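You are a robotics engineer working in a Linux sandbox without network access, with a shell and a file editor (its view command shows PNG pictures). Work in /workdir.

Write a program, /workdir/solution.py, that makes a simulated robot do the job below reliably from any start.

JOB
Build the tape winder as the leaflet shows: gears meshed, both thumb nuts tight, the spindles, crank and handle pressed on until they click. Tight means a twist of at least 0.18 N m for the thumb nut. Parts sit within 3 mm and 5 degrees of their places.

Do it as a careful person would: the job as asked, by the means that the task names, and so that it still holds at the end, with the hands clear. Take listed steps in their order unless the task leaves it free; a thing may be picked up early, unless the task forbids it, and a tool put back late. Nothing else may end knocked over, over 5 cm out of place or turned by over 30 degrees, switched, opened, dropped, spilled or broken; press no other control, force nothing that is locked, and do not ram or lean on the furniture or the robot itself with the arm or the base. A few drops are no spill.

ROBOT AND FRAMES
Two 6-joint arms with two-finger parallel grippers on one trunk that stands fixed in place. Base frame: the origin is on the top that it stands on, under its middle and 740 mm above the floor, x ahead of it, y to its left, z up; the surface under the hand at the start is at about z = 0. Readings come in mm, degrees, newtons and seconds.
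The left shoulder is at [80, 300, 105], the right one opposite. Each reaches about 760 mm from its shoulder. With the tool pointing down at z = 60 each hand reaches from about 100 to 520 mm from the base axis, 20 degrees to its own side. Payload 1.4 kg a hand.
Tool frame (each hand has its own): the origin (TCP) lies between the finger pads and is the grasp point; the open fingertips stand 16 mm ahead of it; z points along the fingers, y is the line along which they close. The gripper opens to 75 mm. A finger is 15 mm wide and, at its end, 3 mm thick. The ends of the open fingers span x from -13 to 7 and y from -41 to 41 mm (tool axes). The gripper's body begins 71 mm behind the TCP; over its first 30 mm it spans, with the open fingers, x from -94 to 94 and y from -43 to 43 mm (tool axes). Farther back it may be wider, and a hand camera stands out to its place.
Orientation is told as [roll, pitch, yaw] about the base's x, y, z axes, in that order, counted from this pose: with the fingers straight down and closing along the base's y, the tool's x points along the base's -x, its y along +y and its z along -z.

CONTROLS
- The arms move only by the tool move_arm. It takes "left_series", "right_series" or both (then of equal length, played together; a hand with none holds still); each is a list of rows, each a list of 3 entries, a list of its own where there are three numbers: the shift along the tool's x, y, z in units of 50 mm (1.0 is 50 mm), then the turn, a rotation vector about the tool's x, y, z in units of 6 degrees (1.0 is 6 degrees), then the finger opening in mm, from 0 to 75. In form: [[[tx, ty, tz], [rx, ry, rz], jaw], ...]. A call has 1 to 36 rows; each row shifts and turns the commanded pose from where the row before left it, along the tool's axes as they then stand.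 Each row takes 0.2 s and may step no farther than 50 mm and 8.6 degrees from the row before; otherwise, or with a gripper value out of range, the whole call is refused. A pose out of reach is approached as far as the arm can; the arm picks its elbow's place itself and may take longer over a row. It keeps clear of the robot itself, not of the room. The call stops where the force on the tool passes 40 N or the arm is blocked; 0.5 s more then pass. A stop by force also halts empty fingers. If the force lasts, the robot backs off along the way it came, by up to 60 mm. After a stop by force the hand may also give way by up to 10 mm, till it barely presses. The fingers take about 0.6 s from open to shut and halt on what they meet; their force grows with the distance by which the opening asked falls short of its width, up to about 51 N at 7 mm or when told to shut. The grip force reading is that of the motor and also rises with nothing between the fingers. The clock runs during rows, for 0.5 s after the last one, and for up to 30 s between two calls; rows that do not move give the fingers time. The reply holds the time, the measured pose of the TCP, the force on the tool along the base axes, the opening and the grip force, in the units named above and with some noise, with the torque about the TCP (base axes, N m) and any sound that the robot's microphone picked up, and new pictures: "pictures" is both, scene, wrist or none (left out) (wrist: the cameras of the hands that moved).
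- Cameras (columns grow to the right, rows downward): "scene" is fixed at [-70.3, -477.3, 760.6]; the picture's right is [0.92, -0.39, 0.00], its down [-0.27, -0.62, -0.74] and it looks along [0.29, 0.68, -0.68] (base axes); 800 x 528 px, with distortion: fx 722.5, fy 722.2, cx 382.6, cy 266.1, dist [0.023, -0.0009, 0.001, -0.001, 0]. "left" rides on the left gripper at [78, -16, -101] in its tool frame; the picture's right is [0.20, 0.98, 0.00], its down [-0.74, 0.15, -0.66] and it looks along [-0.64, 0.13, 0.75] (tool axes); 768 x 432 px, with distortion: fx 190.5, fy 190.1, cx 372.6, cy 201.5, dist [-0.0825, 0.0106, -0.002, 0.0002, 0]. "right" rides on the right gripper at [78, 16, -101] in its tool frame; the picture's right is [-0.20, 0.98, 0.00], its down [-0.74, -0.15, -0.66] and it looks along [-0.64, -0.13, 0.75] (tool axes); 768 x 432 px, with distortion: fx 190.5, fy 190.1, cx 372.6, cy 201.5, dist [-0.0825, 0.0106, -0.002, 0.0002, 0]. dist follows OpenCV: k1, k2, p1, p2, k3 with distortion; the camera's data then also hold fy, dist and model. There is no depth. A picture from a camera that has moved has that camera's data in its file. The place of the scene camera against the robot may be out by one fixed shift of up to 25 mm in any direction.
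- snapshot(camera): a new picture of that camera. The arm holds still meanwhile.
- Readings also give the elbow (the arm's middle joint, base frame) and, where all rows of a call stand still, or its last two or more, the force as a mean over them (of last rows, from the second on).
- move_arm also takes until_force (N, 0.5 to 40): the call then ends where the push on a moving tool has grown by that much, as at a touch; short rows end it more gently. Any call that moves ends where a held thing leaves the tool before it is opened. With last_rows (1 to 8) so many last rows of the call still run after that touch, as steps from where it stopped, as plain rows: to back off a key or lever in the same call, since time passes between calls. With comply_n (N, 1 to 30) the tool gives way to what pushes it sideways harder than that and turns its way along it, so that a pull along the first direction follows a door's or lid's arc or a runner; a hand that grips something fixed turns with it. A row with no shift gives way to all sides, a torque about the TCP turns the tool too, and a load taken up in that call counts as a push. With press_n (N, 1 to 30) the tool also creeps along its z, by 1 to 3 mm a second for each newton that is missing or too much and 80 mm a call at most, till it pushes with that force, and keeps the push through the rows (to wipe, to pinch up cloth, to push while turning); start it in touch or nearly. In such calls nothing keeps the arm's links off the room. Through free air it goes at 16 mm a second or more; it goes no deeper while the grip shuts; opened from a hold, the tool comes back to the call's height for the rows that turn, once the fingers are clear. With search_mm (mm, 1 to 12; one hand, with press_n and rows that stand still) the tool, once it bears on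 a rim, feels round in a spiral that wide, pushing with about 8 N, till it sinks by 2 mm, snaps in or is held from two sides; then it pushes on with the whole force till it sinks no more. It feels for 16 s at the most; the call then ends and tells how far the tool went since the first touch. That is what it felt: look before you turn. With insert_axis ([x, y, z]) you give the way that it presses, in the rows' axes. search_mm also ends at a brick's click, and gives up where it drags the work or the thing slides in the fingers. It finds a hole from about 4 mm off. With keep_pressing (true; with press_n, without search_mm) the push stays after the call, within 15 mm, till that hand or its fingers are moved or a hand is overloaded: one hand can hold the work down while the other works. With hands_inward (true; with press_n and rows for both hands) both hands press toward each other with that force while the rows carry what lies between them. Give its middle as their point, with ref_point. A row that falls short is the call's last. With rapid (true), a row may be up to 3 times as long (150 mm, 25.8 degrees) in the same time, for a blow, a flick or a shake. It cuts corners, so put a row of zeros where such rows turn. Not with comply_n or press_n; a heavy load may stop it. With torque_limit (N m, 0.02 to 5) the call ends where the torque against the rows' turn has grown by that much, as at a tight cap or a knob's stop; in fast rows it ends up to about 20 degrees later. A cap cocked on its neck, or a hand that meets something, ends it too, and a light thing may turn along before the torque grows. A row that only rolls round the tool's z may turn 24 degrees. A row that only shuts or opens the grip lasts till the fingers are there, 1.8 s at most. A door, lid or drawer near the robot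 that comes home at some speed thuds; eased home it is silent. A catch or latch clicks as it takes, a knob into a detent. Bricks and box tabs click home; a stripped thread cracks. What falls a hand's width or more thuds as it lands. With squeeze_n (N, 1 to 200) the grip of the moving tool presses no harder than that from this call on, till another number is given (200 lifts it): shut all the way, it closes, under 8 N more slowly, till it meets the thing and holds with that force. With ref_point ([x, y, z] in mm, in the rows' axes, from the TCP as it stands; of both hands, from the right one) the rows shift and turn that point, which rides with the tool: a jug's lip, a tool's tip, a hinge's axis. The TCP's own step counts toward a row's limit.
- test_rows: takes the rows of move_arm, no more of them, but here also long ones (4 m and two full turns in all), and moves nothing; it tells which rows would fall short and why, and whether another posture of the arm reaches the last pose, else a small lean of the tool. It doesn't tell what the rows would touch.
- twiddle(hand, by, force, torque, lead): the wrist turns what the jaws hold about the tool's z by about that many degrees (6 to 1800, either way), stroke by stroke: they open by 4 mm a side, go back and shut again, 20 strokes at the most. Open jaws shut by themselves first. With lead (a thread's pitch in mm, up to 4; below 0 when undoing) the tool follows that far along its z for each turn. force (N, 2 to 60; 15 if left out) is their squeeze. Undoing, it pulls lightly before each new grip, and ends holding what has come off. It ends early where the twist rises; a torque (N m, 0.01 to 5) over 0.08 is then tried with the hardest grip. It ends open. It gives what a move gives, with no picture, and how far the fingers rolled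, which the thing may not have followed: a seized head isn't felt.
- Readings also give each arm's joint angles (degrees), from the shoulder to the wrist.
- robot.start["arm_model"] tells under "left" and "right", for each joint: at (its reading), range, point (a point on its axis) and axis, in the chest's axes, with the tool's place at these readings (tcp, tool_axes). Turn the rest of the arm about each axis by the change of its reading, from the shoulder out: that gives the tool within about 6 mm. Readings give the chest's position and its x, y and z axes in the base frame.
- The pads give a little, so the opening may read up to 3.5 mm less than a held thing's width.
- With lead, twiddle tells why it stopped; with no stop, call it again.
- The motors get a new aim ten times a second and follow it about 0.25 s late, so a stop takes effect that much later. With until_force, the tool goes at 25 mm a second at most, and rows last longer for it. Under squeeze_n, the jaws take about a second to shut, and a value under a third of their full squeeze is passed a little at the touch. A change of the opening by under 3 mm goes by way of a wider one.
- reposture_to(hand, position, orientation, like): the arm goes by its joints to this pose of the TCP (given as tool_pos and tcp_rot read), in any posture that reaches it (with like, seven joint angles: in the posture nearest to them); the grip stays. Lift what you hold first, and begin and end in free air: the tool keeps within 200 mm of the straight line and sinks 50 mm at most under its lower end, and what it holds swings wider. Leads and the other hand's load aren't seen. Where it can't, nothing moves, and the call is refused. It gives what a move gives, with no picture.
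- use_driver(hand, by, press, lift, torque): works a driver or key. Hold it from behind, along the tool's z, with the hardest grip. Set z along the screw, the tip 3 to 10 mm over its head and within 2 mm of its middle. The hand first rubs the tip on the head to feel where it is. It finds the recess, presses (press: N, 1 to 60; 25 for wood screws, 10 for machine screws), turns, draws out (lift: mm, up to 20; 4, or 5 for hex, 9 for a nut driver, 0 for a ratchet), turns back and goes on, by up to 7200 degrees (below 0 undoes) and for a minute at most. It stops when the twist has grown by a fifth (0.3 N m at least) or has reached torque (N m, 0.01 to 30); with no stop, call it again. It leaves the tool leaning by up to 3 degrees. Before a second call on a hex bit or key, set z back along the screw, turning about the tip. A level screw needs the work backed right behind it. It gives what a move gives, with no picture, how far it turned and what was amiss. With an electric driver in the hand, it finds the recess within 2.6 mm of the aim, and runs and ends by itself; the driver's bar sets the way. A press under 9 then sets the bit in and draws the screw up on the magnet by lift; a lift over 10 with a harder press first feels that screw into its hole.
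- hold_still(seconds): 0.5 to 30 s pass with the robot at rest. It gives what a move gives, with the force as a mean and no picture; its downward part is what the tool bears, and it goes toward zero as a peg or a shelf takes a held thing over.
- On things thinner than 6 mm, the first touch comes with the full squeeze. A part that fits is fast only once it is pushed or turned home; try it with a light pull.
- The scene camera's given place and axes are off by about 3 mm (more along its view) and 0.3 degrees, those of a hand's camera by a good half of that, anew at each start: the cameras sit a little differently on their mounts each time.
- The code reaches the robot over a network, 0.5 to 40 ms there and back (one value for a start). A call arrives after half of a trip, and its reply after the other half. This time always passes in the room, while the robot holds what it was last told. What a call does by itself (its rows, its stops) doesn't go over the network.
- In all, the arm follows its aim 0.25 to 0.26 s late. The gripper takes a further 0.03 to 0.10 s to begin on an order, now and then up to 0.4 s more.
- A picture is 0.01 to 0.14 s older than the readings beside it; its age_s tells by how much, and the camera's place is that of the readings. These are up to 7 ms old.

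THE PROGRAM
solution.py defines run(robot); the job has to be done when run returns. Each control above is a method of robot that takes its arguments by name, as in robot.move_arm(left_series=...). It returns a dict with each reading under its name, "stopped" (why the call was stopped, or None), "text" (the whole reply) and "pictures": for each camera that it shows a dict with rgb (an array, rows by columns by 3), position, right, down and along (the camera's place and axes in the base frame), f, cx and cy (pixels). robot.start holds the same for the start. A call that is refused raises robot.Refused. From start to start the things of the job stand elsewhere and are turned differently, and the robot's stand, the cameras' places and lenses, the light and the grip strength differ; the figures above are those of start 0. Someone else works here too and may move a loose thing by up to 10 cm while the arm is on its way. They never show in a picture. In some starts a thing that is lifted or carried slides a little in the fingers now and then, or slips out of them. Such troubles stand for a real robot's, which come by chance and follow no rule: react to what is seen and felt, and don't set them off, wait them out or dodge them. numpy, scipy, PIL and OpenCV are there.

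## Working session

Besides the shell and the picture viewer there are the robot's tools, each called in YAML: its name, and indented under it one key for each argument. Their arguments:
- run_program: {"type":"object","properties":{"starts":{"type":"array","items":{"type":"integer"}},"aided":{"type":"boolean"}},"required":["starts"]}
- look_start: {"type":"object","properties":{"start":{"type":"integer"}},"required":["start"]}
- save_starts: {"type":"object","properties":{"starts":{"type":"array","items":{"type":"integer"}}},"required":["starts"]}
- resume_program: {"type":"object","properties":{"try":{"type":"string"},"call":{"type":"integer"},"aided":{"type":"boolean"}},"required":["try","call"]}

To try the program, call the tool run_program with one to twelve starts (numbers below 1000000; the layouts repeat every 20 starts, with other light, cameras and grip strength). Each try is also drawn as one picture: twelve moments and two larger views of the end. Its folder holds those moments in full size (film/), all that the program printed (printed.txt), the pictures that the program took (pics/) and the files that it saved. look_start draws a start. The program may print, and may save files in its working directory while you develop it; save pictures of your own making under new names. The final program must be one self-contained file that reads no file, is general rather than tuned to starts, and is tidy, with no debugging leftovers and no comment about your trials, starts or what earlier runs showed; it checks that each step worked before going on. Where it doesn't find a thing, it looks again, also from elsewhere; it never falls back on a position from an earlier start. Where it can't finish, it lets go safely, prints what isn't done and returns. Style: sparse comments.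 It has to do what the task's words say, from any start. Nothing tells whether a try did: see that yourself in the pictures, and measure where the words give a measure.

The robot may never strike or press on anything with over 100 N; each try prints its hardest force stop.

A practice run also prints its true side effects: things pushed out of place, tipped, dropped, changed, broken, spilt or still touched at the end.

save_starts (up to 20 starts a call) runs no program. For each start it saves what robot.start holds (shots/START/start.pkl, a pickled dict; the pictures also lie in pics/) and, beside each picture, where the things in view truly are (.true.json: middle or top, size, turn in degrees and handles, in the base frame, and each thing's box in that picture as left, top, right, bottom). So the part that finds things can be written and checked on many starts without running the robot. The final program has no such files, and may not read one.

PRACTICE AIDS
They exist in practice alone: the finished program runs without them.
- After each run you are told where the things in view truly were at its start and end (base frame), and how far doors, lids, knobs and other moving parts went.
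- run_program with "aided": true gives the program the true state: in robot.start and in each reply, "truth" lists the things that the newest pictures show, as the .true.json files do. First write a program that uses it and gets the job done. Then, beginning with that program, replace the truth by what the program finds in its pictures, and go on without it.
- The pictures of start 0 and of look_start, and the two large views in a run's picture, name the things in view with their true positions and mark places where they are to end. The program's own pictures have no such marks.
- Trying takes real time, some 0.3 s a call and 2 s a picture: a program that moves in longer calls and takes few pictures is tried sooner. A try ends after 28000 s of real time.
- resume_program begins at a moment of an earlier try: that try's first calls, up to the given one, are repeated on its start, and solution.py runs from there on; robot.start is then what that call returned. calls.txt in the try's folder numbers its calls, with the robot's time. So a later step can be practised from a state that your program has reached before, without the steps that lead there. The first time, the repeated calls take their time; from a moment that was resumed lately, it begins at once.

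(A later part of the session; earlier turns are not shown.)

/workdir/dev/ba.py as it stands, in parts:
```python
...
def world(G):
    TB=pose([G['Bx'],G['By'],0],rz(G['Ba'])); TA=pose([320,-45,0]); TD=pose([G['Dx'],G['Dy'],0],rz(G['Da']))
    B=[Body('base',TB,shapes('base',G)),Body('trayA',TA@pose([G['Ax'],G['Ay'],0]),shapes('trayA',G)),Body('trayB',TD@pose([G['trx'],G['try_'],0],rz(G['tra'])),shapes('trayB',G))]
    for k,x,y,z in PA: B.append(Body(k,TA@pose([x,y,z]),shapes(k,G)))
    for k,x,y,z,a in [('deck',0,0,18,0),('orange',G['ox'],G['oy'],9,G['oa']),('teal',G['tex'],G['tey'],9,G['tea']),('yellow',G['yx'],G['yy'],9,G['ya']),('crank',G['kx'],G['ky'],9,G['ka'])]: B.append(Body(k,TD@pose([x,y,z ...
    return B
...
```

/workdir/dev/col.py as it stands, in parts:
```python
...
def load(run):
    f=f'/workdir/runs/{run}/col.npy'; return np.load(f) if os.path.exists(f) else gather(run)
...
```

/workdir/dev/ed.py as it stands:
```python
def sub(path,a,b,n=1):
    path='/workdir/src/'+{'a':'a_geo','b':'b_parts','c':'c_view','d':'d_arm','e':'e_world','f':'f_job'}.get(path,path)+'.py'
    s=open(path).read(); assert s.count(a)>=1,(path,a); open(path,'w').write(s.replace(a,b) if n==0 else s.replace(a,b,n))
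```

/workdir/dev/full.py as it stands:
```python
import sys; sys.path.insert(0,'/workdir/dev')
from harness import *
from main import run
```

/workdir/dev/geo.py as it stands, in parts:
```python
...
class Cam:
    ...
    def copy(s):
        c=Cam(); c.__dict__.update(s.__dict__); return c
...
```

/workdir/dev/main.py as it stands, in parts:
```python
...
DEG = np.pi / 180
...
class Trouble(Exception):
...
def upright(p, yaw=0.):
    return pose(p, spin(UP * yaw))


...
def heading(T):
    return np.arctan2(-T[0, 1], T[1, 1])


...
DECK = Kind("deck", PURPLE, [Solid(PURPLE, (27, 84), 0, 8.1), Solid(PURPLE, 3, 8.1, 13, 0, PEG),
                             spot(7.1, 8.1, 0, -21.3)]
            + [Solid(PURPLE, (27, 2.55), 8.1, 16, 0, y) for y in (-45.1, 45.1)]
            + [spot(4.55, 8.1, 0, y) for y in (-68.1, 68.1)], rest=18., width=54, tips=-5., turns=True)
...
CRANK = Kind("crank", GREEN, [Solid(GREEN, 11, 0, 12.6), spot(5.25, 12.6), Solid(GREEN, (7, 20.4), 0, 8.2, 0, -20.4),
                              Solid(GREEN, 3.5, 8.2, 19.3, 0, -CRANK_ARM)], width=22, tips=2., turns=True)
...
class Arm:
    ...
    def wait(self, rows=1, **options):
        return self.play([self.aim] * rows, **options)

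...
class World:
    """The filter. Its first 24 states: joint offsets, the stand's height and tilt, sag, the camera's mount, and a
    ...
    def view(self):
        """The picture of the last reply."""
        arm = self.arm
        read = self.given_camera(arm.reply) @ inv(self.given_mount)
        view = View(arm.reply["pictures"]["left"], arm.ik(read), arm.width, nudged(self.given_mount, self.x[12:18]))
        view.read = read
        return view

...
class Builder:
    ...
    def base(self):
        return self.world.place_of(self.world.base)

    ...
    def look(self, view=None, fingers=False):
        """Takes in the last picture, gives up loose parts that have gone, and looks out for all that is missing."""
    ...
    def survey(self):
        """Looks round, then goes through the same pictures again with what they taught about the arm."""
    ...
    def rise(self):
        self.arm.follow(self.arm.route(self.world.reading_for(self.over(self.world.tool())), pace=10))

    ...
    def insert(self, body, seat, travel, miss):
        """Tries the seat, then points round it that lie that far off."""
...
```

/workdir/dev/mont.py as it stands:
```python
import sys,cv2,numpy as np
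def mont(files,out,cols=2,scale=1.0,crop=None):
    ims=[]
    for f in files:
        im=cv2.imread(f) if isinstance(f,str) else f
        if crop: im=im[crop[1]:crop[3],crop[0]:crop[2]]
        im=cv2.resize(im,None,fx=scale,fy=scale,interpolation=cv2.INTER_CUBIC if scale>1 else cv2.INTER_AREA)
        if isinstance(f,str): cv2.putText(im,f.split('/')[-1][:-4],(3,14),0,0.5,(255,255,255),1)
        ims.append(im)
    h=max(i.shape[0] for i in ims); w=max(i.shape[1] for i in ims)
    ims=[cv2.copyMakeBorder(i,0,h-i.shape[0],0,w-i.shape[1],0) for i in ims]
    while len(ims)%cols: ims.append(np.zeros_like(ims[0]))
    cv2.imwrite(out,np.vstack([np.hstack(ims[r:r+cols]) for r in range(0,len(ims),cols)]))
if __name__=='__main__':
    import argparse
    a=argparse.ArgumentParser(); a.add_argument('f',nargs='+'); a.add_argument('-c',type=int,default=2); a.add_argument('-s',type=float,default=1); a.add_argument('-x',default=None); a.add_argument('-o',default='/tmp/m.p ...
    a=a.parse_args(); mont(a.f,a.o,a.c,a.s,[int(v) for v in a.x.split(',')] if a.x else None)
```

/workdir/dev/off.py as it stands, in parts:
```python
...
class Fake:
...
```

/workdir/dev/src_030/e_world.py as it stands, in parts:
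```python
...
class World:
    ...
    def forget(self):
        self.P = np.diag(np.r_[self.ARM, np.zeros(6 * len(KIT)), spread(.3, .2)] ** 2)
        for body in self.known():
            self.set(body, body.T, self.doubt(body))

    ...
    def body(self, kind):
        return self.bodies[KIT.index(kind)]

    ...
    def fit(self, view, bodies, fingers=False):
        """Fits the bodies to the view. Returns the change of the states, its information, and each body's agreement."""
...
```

run_program:
  starts: [229,217,108,98,213,232]
  aided: false

```text
start 229: the program ran to its end; ended at 1053 s after 389 calls; force stops 0; side effects: none; picture: runs/037_start229/film.png
truly, at the start (base frame, mm): winder base middle [273.0, 186.0, 38.0], turned -90.0 degrees; ball bearing middle [237.0, 8.0, 19.0], turned -90.0 degrees; ball bearing middle [237.0, -54.0, 19.0], turned -90.0 degrees; ball bearing middle [238.0, -116.0, 19.0], turned -90.0 degrees; crank gear middle [260.0, 544.0, 28.0], turned -103.0 degrees; double gear middle [233.0, 427.0, 23.0], turned -103.0 degrees; spindle gear middle [303.0, 405.0, 32.0], turned -103.0 degrees; cassette deck middle [385.0, 453.0, 26.0], turned -103.0 degrees; pillar middle [399.0, 9.0, 26.0], turned -90.0 degrees; washer middle [291.0, 8.0, 19.0], turned -90.0 degrees; pillar middle [399.0, -53.0, 26.0], turned -90.0 degrees; washer middle [291.0, -54.0, 19.0], turned -90.0 degrees; thumb nut middle [345.0, 9.0, 16.0], turned -90.0 degrees; thumb nut middle [345.0, -53.0, 16.0], turned -90.0 degrees; drive spindle middle [292.0, -116.0, 20.0], turned -90.0 degrees; idler spindle middle [346.0, -115.0, 20.0], turned -90.0 degrees
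truly, at the end (base frame, mm): winder base middle [273.0, 186.0, 38.0], turned -90.0 degrees; crank gear middle [229.0, 121.0, 37.0], turned -44.0 degrees; double gear middle [266.0, 144.0, 32.0], turned -102.0 degrees; spindle gear middle [304.0, 164.0, 41.0], turned -89.0 degrees; cassette deck middle [303.0, 186.0, 58.0], turned -90.0 degrees; pillar middle [303.0, 254.0, 33.0], turned -54.0 degrees; washer middle [303.0, 254.0, 59.0], turned -125.0 degrees; thumb nut middle [303.0, 118.0, 67.0], turned -156.0 degrees; thumb nut middle [303.0, 254.0, 67.0], turned -58.0 degrees; drive spindle middle [304.0, 164.0, 69.0], turned 10.0 degrees; idler spindle middle [303.0, 208.0, 69.0], turned -119.0 degrees; crank arm middle [216.0, 113.0, 56.0], turned -151.0 degrees; crank handle middle [199.0, 104.0, 67.0], turned -149.0 degrees; pink record cloth middle [634.0, -244.0, 15.0]; winder parts board middle [319.0, -53.0, 11.0], turned -90.0 degrees; gear board middle [312.0, 470.0, 9.0], turned -103.0 degrees
thumb nut: tightened with 0.37 N m
thumb nut: tightened with 0.35 N m
The tape winder is built.

start 217: the program ran to its end; ended at 1128 s after 410 calls; force stops 0; side effects: none; picture: runs/037_start217/film.png
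truly, at the start (base frame, mm): winder base middle [305.0, 200.0, 38.0], turned -90.0 degrees; ball bearing middle [239.0, 17.0, 19.0], turned -90.0 degrees; ball bearing middle [239.0, -45.0, 19.0], turned -90.0 degrees; ball bearing middle [239.0, -107.0, 19.0], turned -90.0 degrees; crank gear middle [244.0, 516.0, 28.0], turned -90.0 degrees; double gear middle [243.0, 396.0, 23.0], turned -90.0 degrees; spindle gear middle [316.0, 390.0, 32.0], turned -90.0 degrees; cassette deck middle [387.0, 455.0, 26.0], turned -90.0 degrees; pillar middle [401.0, 17.0, 26.0], turned -90.0 degrees; washer middle [293.0, 17.0, 19.0], turned -90.0 degrees; pillar middle [401.0, -45.0, 26.0], turned -90.0 degrees; washer middle [293.0, -45.0, 19.0], turned -90.0 degrees; thumb nut middle [347.0, 17.0, 16.0], turned -90.0 degrees; thumb nut middle [347.0, -45.0, 16.0], turned -90.0 degrees; drive spindle middle [293.0, -107.0, 20.0], turned -90.0 degrees; idler spindle middle [347.0, -107.0, 20.0], turned -90.0 degrees
truly, at the end (base frame, mm): winder base middle [305.0, 200.0, 38.0], turned -90.0 degrees; crank gear middle [260.0, 135.0, 37.0], turned 2.0 degrees; double gear middle [298.0, 158.0, 32.0], turned -18.0 degrees; cassette deck middle [336.0, 200.0, 58.0], turned -90.0 degrees; washer middle [335.0, 132.0, 59.0], turned -120.0 degrees; washer middle [336.0, 268.0, 59.0], turned -123.0 degrees; thumb nut middle [335.0, 132.0, 67.0], turned -154.0 degrees; thumb nut middle [335.0, 268.0, 67.0], turned 129.0 degrees; drive spindle middle [336.0, 178.0, 69.0], turned 63.0 degrees; idler spindle middle [336.0, 222.0, 69.0], turned -116.0 degrees; crank arm middle [247.0, 128.0, 56.0], turned -150.0 degrees; crank handle middle [230.0, 118.0, 67.0], turned 58.0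 degrees; pink record cloth middle [634.0, -244.0, 15.0]; winder parts board middle [320.0, -45.0, 11.0], turned -90.0 degrees; leaflet middle [593.0, 224.0, 133.0], turned -90.0 degrees; gear board middle [312.0, 455.0, 9.0], turned -90.0 degrees
bearing: it does not go on
washer: it does not go on
thumb nut: tightened with 0.38 N m
thumb nut: tightened with 0.28 N m
drive spindle: it does not go on
The tape winder is built.

start 108: the program ran to its end; ended at 502 s after 204 calls; force stops 47, the hardest at 55 N; side effects: none; picture: runs/037_start108/film.png
truly, at the start (base frame, mm): winder base middle [262.0, 193.0, 38.0], turned -94.0 degrees; ball bearing middle [239.0, 17.0, 19.0], turned -90.0 degrees; ball bearing middle [239.0, -45.0, 19.0], turned -90.0 degrees; crank gear middle [220.0, 520.0, 28.0], turned -96.0 degrees; double gear middle [207.0, 401.0, 23.0], turned -96.0 degrees; spindle gear middle [279.0, 388.0, 32.0], turned -96.0 degrees; cassette deck middle [356.0, 445.0, 26.0], turned -96.0 degrees; pillar middle [401.0, 17.0, 26.0], turned -90.0 degrees; washer middle [293.0, 17.0, 19.0], turned -90.0 degrees; pillar middle [401.0, -45.0, 26.0], turned -90.0 degrees; washer middle [293.0, -45.0, 19.0], turned -90.0 degrees; thumb nut middle [347.0, 17.0, 16.0], turned -90.0 degrees; thumb nut middle [347.0, -45.0, 16.0], turned -90.0 degrees; drive spindle middle [293.0, -107.0, 20.0], turned -90.0 degrees; idler spindle middle [347.0, -107.0, 20.0], turned -90.0 degrees; crank arm middle [291.0, 497.0, 19.0], turned -96.0 degrees
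truly, at the end (base frame, mm): winder base middle [258.0, 195.0, 38.0], turned -91.0 degrees; ball bearing middle [267.0, 237.0, 20.0], turned -113.0 degrees; ball bearing middle [305.0, 256.0, 20.0], turned 28.0 degrees; crank gear middle [219.0, 518.0, 28.0], turned -95.0 degrees; double gear middle [207.0, 401.0, 23.0], turned -96.0 degrees; spindle gear middle [228.0, 218.0, 40.0], turned -143.0 degrees; cassette deck middle [356.0, 445.0, 26.0], turned -96.0 degrees; pillar middle [401.0, 17.0, 26.0], turned -90.0 degrees; washer middle [293.0, 17.0, 19.0], turned -90.0 degrees; pillar middle [401.0, -45.0, 26.0], turned -90.0 degrees; washer middle [293.0, -45.0, 19.0], turned -90.0 degrees; thumb nut middle [347.0, 17.0, 16.0], turned -90.0 degrees; thumb nut middle [347.0, -45.0, 16.0], turned -90.0 degrees; drive spindle middle [293.0, -107.0, 20.0], turned -90.0 degrees; idler spindle middle [347.0, -107.0, 20.0], turned -90.0 degrees; crank arm middle [291.0, 497.0, 19.0], turned -96.0 degrees
bearing: it did not stay where it was put
bearing: it is not where it was
crank gear: it does not go on
crank gear: the hand was stopped on its way
crank gear: it does not go on
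crank gear: it does not go on
crank gear: the hand was stopped on its way
crank gear: the hand was stopped on its way
crank gear: it does not go on
crank gear: it does not go on
crank gear: the hand was stopped on its way
crank gear: the hand was stopped on its way
Stopped: the crank gear is not in place. Not done: crank gear, double gear, pillar, pillar, deck, washer, washer, thumb nut, thumb nut, idler spindle, drive spindle, crank, handle.

start 98: the program ran to its end; ended at 1129 s after 417 calls; force stops 0; side effects: none; picture: runs/037_start98/film.png
truly, at the start (base frame, mm): winder base middle [305.0, 200.0, 38.0], turned -90.0 degrees; ball bearing middle [239.0, 17.0, 19.0], turned -90.0 degrees; ball bearing middle [239.0, -45.0, 19.0], turned -90.0 degrees; ball bearing middle [239.0, -107.0, 19.0], turned -90.0 degrees; crank gear middle [258.0, 522.0, 28.0], turned -90.0 degrees; double gear middle [257.0, 402.0, 23.0], turned -90.0 degrees; spindle gear middle [330.0, 397.0, 32.0], turned -90.0 degrees; cassette deck middle [401.0, 462.0, 26.0], turned -90.0 degrees; pillar middle [401.0, 17.0, 26.0], turned -90.0 degrees; washer middle [293.0, 17.0, 19.0], turned -90.0 degrees; pillar middle [401.0, -45.0, 26.0], turned -90.0 degrees; washer middle [293.0, -45.0, 19.0], turned -90.0 degrees; thumb nut middle [347.0, 17.0, 16.0], turned -90.0 degrees; thumb nut middle [347.0, -45.0, 16.0], turned -90.0 degrees; drive spindle middle [293.0, -107.0, 20.0], turned -90.0 degrees; idler spindle middle [347.0, -107.0, 20.0], turned -90.0 degrees
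truly, at the end (base frame, mm): winder base middle [305.0, 200.0, 38.0], turned -90.0 degrees; crank gear middle [261.0, 136.0, 37.0], turned 2.0 degrees; double gear middle [298.0, 158.0, 32.0], turned -19.0 degrees; cassette deck middle [335.0, 200.0, 58.0], turned -90.0 degrees; pillar middle [335.0, 133.0, 33.0], turned -162.0 degrees; washer middle [335.0, 132.0, 59.0], turned -135.0 degrees; washer middle [335.0, 268.0, 59.0], turned -123.0 degrees; thumb nut middle [335.0, 132.0, 67.0], turned -164.0 degrees; thumb nut middle [335.0, 268.0, 67.0], turned 129.0 degrees; drive spindle middle [336.0, 178.0, 69.0], turned 0.0 degrees; idler spindle middle [335.0, 221.0, 69.0], turned -116.0 degrees; crank arm middle [247.0, 128.0, 56.0], turned -150.0 degrees; crank handle middle [230.0, 118.0, 67.0], turned 58.0 degrees; pink record cloth middle [634.0, -244.0, 15.0]; winder parts board middle [321.0, -44.0, 11.0], turned -90.0 degrees; leaflet middle [581.0, 139.0, 133.0], turned -90.0 degrees
thumb nut: it does not go on
thumb nut: tightened with 0.36 N m
thumb nut: tightened with 0.38 N m
drive spindle: it does not go on
The tape winder is built.

start 213: the program ran to its end; ended at 1141 s after 422 calls; force stops 0; side effects: none; picture: runs/037_start213/film.png
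truly, at the start (base frame, mm): winder base middle [305.0, 200.0, 38.0], turned -90.0 degrees; ball bearing middle [239.0, 17.0, 19.0], turned -90.0 degrees; ball bearing middle [239.0, -45.0, 19.0], turned -90.0 degrees; ball bearing middle [239.0, -107.0, 19.0], turned -90.0 degrees; crank gear middle [224.0, 524.0, 28.0], turned -98.0 degrees; double gear middle [207.0, 405.0, 23.0], turned -98.0 degrees; spindle gear middle [279.0, 390.0, 32.0], turned -98.0 degrees; cassette deck middle [357.0, 444.0, 26.0], turned -98.0 degrees; pillar middle [401.0, 17.0, 26.0], turned -90.0 degrees; washer middle [293.0, 17.0, 19.0], turned -90.0 degrees; pillar middle [401.0, -45.0, 26.0], turned -90.0 degrees; washer middle [293.0, -45.0, 19.0], turned -90.0 degrees; thumb nut middle [347.0, 17.0, 16.0], turned -90.0 degrees; thumb nut middle [347.0, -45.0, 16.0], turned -90.0 degrees; drive spindle middle [293.0, -107.0, 20.0], turned -90.0 degrees; idler spindle middle [347.0, -107.0, 20.0], turned -90.0 degrees
truly, at the end (base frame, mm): winder base middle [306.0, 201.0, 38.0], turned -91.0 degrees; crank gear middle [261.0, 136.0, 37.0], turned 5.0 degrees; double gear middle [298.0, 159.0, 32.0], turned -160.0 degrees; cassette deck middle [336.0, 201.0, 58.0], turned -91.0 degrees; pillar middle [335.0, 133.0, 33.0], turned -163.0 degrees; washer middle [335.0, 132.0, 59.0], turned -125.0 degrees; washer middle [337.0, 268.0, 59.0], turned -125.0 degrees; thumb nut middle [335.0, 132.0, 67.0], turned -152.0 degrees; thumb nut middle [336.0, 268.0, 67.0], turned 123.0 degrees; drive spindle middle [336.0, 179.0, 69.0], turned 3.0 degrees; idler spindle middle [336.0, 222.0, 69.0], turned -116.0 degrees; crank arm middle [247.0, 129.0, 56.0], turned -151.0 degrees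; crank handle middle [230.0, 119.0, 67.0], turned 58.0 degrees; pink record cloth middle [634.0, -244.0, 15.0]; winder parts board middle [320.0, -45.0, 11.0], turned -90.0 degrees; leaflet middle [590.0, 253.0, 133.0], turned -89.0 degrees
double gear: it does not go on
washer: it does not go on
thumb nut: tightened with 0.33 N m
thumb nut: tightened with 0.37 N m
The tape winder is built.

start 232: the program ran to its end; ended at 1039 s after 372 calls; force stops 0; side effects: none; picture: runs/037_start232/film.png
truly, at the start (base frame, mm): winder base middle [305.0, 200.0, 38.0], turned -90.0 degrees; ball bearing middle [239.0, 17.0, 19.0], turned -90.0 degrees; ball bearing middle [239.0, -45.0, 19.0], turned -90.0 degrees; ball bearing middle [239.0, -107.0, 19.0], turned -90.0 degrees; crank gear middle [248.0, 506.0, 28.0], turned -95.0 degrees; double gear middle [238.0, 387.0, 23.0], turned -95.0 degrees; spindle gear middle [310.0, 376.0, 32.0], turned -95.0 degrees; cassette deck middle [386.0, 435.0, 26.0], turned -95.0 degrees; pillar middle [401.0, 17.0, 26.0], turned -90.0 degrees; washer middle [293.0, 17.0, 19.0], turned -90.0 degrees; pillar middle [401.0, -45.0, 26.0], turned -90.0 degrees; washer middle [293.0, -45.0, 19.0], turned -90.0 degrees; thumb nut middle [347.0, 17.0, 16.0], turned -90.0 degrees; thumb nut middle [347.0, -45.0, 16.0], turned -90.0 degrees; drive spindle middle [293.0, -107.0, 20.0], turned -90.0 degrees; idler spindle middle [347.0, -107.0, 20.0], turned -90.0 degrees
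truly, at the end (base frame, mm): winder base middle [305.0, 200.0, 38.0], turned -90.0 degrees; crank gear middle [260.0, 136.0, 37.0], turned 1.0 degrees; double gear middle [298.0, 158.0, 32.0], turned -21.0 degrees; spindle gear middle [335.0, 178.0, 41.0], turned -18.0 degrees; cassette deck middle [335.0, 200.0, 58.0], turned -90.0 degrees; pillar middle [335.0, 132.0, 33.0], turned -163.0 degrees; washer middle [335.0, 132.0, 59.0], turned -140.0 degrees; pillar middle [335.0, 268.0, 33.0], turned -53.0 degrees; washer middle [335.0, 268.0, 59.0], turned -123.0 degrees; thumb nut middle [334.0, 132.0, 67.0], turned -156.0 degrees; thumb nut middle [335.0, 268.0, 67.0], turned 123.0 degrees; drive spindle middle [335.0, 178.0, 69.0], turned 132.0 degrees; idler spindle middle [335.0, 222.0, 69.0], turned -116.0 degrees; crank arm middle [246.0, 129.0, 56.0], turned -151.0 degrees; crank handle middle [229.0, 119.0, 67.0], turned 57.0 degrees; pink record cloth middle [634.0, -244.0, 15.0]
thumb nut: tightened with 0.39 N m
thumb nut: tightened with 0.35 N m
The tape winder is built.
```

save_starts:
  starts: [108]

```text
shots/108: start.pkl, pics/000_scene.true.json, pics/000_right.true.json, pics/000_left.true.json
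```

```bash
cd /workdir && cat > dev/resurvey.py <<'E'
"""Repeats the survey on the saved pictures of any run."""
import sys,glob; sys.path.insert(0,'/workdir/dev')
from off import *
from main import *
def pictures(run):
    for f in sorted(glob.glob(f'/workdir/runs/{run}/pics/*_left.png'))[1:]:
        p=json.load(open(f[:-3]+'json')); p['rgb']=cv2.imread(f)[...,::-1].copy(); yield p
def fresh(run):
    start=pickle.load(open('/workdir/shots/108/start.pkl','rb'))
    return Builder(Fake(start))
def view_of(b,p):
    b.arm.reply={'pictures':{'left':p}}; b.arm.width=75.
    v=b.world.view(); b.arm.q=v.q; return v
def resurvey(run,each=None):
    b=fresh(run); P=pictures(run)
    def visit(*a):
        v=b.look(view_of(b,next(P)),True)
        if each: each(b,v)
        return v
    b.visit=visit; b.survey(); return b,P
if __name__=='__main__':
    for run in sys.argv[1:]:
        old=World.confirm
        print(run); b,_=resurvey(run,lambda b,v:print('  view',None if b.world.base.T is None else (b.world.base.T[:3,3],round(heading(b.world.base.T)/DEG)),v.agreement.get(b.world.base)))
E
python3 dev/resurvey.py 037_start108 030_start108 2>&1 | grep -v "^found [^b]\|^found bear" | cut -c1-170
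python3 - <<'E'
import glob,cv2,numpy as np
fs=sorted(glob.glob('/workdir/runs/037_start108/pics/*left.png'))[1:7]
ims=[cv2.imread(f)[:262,110:640] for f in fs]
cv2.imwrite('/tmp/m.png',np.vstack([np.hstack(ims[i:i+3]) for i in (0,3)]))
E
```

```text
037_start108
found base 0.74 [259.02 182.68   0.  ] 176.76 [np.float64(0.14), np.float64(0.41), np.float64(0.65)]
  view (array([260.42, 185.33,   0.24]), 177) 0.64424735
gone bearing 6 0.11
  view (array([256.67, 192.06,   0.24]), 176) 0.8831169
gone pillar 14 0.24
  view (array([258.15, 193.03,   0.23]), 176) 0.47232866
  view (array([258.07, 194.06,   0.26]), 176) 0.5481184
  view (array([254.61, 194.27,   0.17]), 176) 0.6376812
  view (array([254.93, 194.42,   0.23]), 176) 0.56929964
gone bearing 6 0.32
gone bearing 6 0.07
gone washer 11 0.01
gone pillar 14 0.25
cal [ 0.24  0.69  1.08 -0.28  1.64 -0.47] 6.35 [-0.06 -1.07 -0.    0.52  0.53] [ 1.65 -0.28  0.16] [-0.06 -0.45 -0.12] [-0.55  0.23 -0.14]
030_start108
found base 0.75 [258.89 182.71   0.  ] -3.28 [np.float64(0.21), np.float64(0.83), np.float64(0.65)]
  view (array([260.34, 185.52,   0.23]), -3) 0.80746
gone bearing 6 0.18
  view (array([257.95, 192.18,   0.31]), -4) 0.87480944
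gone pillar 14 0.06
  view (array([258.97, 193.08,   0.33]), -4) 0.7937483
  view (array([258.38, 193.75,   0.4 ]), -5) 0.7266259
  view (array([254.4 , 193.87,   0.37]), -4) 0.95122
  view (array([254.69, 193.88,   0.41]), -4) 0.87770736
gone bearing 6 0.3
gone bearing 6 0.19
gone washer 11 0.01
gone pillar 14 0.06
cal [ 0.74  0.91  1.24 -0.36  1.53 -0.54] 7.77 [-0.03 -0.87 -0.11  0.44  0.55] [ 1.87 -0.53  0.28] [-0.12 -0.55 -0.09] [-0.53  0.09 -0.16]
```

View /tmp/m.png

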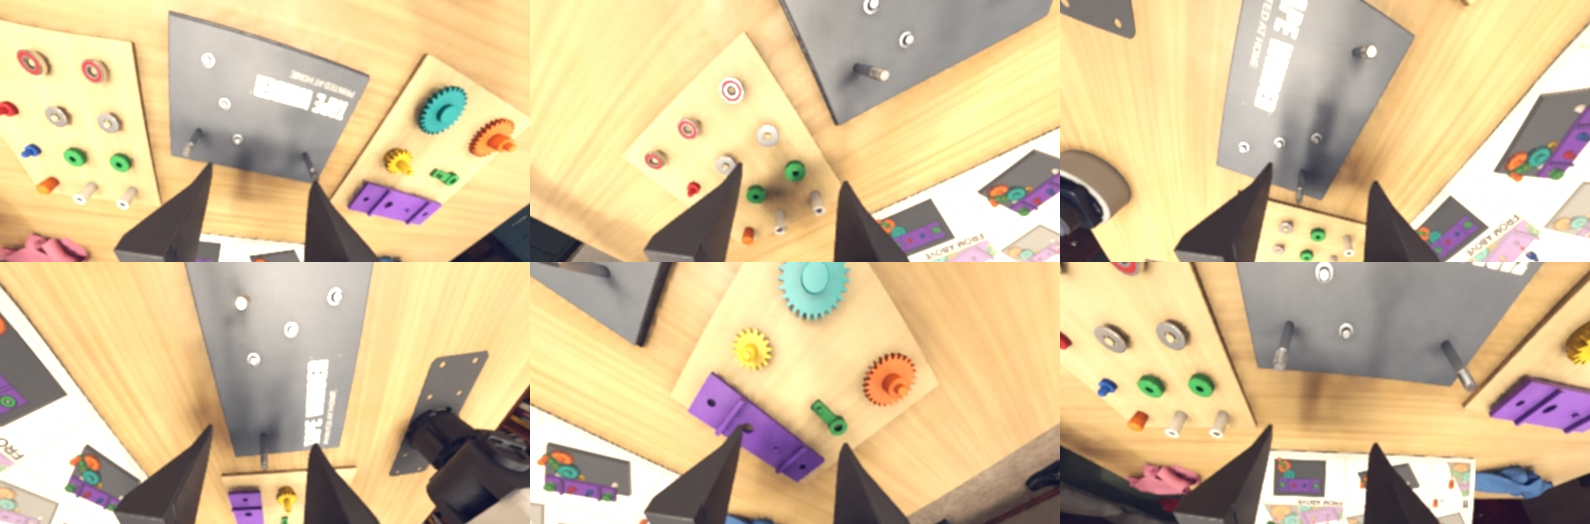

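```bash
cd /workdir && grep -n -B2 -A22 "def confirm" src/e_world.py | grep -n "dbg" ; python3 - <<'E'
import sys; sys.path.insert(0,'dev')
from ed import sub
sub('e','''        for _ in range(3 if body.kind.turns else 1):
''','''        for attempt in range(6 if body.kind.turns else 1):
            best = max((r[0] for r in results), default=0)
''')
sub('e','''            T = max(results, key=lambda r: r[0], default=(0, T))[1] @ reverse
''','''            merit, T = max(results, key=lambda r: r[0], default=(0, T))
            if attempt and merit == best:
                break
            T = T @ reverse
''')
sub('e','''    def overlap(self''','''    def orient(self, body, views):
        """Turns the body half round if the views, taken together, agree better with that."""
        merits = []
        for _ in range(2):
            merits.append(sum(self.fit(view, [body])[2].get(body, 0) for view in views))
            body.T = body.T @ upright((0, 0, 0), np.pi)
        dbg("orient", merits)  #DBG
        body.T = body.T @ upright((0, 0, 0), np.pi * (merits[1] > merits[0]))

    def overlap(self''')
sub('f','''        world.forget()
        for view in views:''','''        if world.base.T is not None:
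            world.orient(world.base, views)
        world.forget()
        for view in views:''')
sub('d','''        self.aim, self.jaw, self.load = self.read, 75., None
''','''        self.aim, self.jaw, self.load, self.knocks = self.read, 75., None, 0
''')
sub('d','''            if reply["stopped"]:
                self.aim = self.read
''','''            if reply["stopped"]:
                self.knocks += "until_force" not in options and "torque_limit" not in options
                self.aim = self.read
''')
sub('f','''            self.arm.wait(2, jaw=self.arm.width + 10)
        self.rise()
''','''            self.arm.wait(2, jaw=self.arm.width + 10)
        self.rise()
        if self.arm.knocks > 4:
            raise Trouble("the hand keeps running into something")
''')
E
cat > dev/allsurvey.py <<'E'
import sys; sys.path.insert(0,'/workdir/dev')
from resurvey import *
cv2.setNumThreads(1)
for run in sys.argv[1:]:
    L=[]; M.dbg=lambda *a:L.append(a)
    try: b,_=resurvey(run)
    except Exception as e: print(run,'ERR',repr(e)); continue
    w=b.world; o=[a[1] for a in L if a[0]=='orient']; fb=[a[-1] for a in L if a[0]=='found' and a[1]=='base']
    print(run,None if w.base.T is None else round(heading(w.base.T)/DEG),np.array(o[0]) if o else None,np.array(fb[0]) if fb else None,'missing',[x.kind.name for x in w.bodies if x.T is None],
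      'deck',*[None if x.T is None else round(heading(x.T)/DEG) for x in (w.body(DECK),w.body(CRANK))],flush=True)
E
export OMP_NUM_THREADS=1 OPENBLAS_NUM_THREADS=1; time (ls -d runs/02[3-9]_* runs/03[067]_* | xargs -n1 basename | xargs -n6 -P2 python3 dev/allsurvey.py > /tmp/surv.txt 2>&1); wc -l /tmp/surv.txt; grep "108" /tmp/surv.txt
```

```text
85 /tmp/surv.txt
030_start108 -4 [4.41 3.47] [0.21 0.83 0.65] missing ['bearing', 'washer', 'pillar'] deck -7 -6
037_start108 -4 [4.44 3.4 ] [0.14 0.41 0.65 0.83 0.65] missing ['bearing', 'washer', 'pillar'] deck -6 -5
real	8m29.306s
user	16m19.216s
sys	0m5.905s
```

```bash
cd /workdir && python3 - <<'E'
import re,numpy as np,collections
m=[];miss=collections.Counter();odd=[]
for l in open('/tmp/surv.txt'):
    g=re.match(r'(\S+) (\S+) \[(.*?)\] \[(.*?)\] missing (\[.*\]) deck (\S+) (\S+)',l)
    if not g: print(l.strip()[:200]); continue
    a=np.array(g[3].split(),float); m.append((round(a[0]-a[1],2),g[1]))
    if abs(int(g[2]))>15 or any(x=='None' or abs(int(x))>20 for x in (g[6],g[7])): odd.append(l.strip())
    if g[5]!='[]': print(g[1],g[5])
print(sorted(m)[:8],np.median([x[0] for x in m])); print(*odd,sep='\n')
E
```

```text
023_start67 ['bearing']
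023_start65 ['idler spindle']
024_start71 ['bearing', 'bearing']
024_start78 ['bearing']
025_start66 ['bearing']
026_start66 ['bearing']
026_start72 ['bearing']
028_start89 ['bearing']
028_start91 ['bearing']
028_start86 ['bearing']
030_start107 None None None missing ['base', 'deck', 'spindle gear', 'crank gear', 'double gear', 'crank', 'bearing', 'bearing', 'bearing', 'thumb nut', 'thumb nut', 'washer', 'washer', 'pillar', 'pil
030_start108 ['bearing', 'washer', 'pillar']
030_start40716 ['bearing']
036_start147 ['idler spindle']
037_start108 ['bearing', 'washer', 'pillar']
036_start217 ['washer']
037_start217 ['washer']
[(np.float64(0.9), '023_start64'), (np.float64(0.94), '030_start108'), (np.float64(0.97), '028_start84'), (np.float64(1.04), '037_start108'), (np.float64(1.09), '028_start91'), (np.float64(1.1), '028_start86'), (np.float64(1.1), '029_start106'), (np.float64(1.15), '023_start68')] 1.525
```

```bash
cd /workdir && python3 - <<'E'
import glob,cv2,numpy as np
R={}
for r in glob.glob('shots/*'):
    s=int(r.split('/')[1]); rgb=cv2.imread(f'{r}/pics/000_left.png')[...,::-1]
    x = rgb[:260:3, ::3].reshape(-1, 3) + 1.
    warm, cool = np.log(x[:, 0] / x[:, 1]), np.log(x[:, 2] / x[:, 1])
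    woody = (x[:, 1] > 60) & (x[:, 0] < 254) & (warm > 0) & (warm < .45) & (cool < -.15) & (cool > -.8)
    w=np.median(x[woody],0); g=rgb[...,1].astype('f4')
    hp=g-cv2.GaussianBlur(g,(0,0),1); noise=np.median(np.abs(hp[:260]))
    a,b=[np.percentile(np.hypot(cv2.Sobel(k,-1,1,0),cv2.Sobel(k,-1,0,1)),99.7) for k in (g,cv2.GaussianBlur(g,(0,0),1.5))]
    R[s]=(w[0]/w[1],w[2]/w[1],noise,a/b,w[1])
S=np.array(list(R));A=np.array(list(R.values()))
for j,n in enumerate(('R/G','B/G','noise','sharp','wood')):
    o=np.argsort(A[:,j]); f=lambda o:[(int(S[i]),round(float(A[i,j]),2)) for i in o]; print(n,f(o[:4]),f(o[-4:]))
E
cp dev/full.py solution.py
```

```text
R/G [(447, 1.08), (204, 1.09), (27, 1.12), (147, 1.13)] [(245, 1.25), (220, 1.27), (249, 1.3), (229, 1.48)]
B/G [(229, 0.64), (249, 0.67), (9, 0.67), (287, 0.68)] [(447, 0.76), (204, 0.76), (13, 0.76), (147, 0.78)]
noise [(213, 0.59), (226, 0.6), (9, 0.6), (3, 0.6)] [(347, 0.78), (367, 0.83), (217, 0.83), (205, 0.84)]
sharp [(226, 1.47), (223, 1.51), (211, 1.51), (248, 1.54)] [(287, 2.1), (527, 2.12), (367, 2.12), (229, 2.18)]
wood [(229, 119.0), (250, 124.0), (213, 126.0), (232, 127.0)] [(225, 193.0), (108, 195.0), (147, 195.0), (217, 204.0)]
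```

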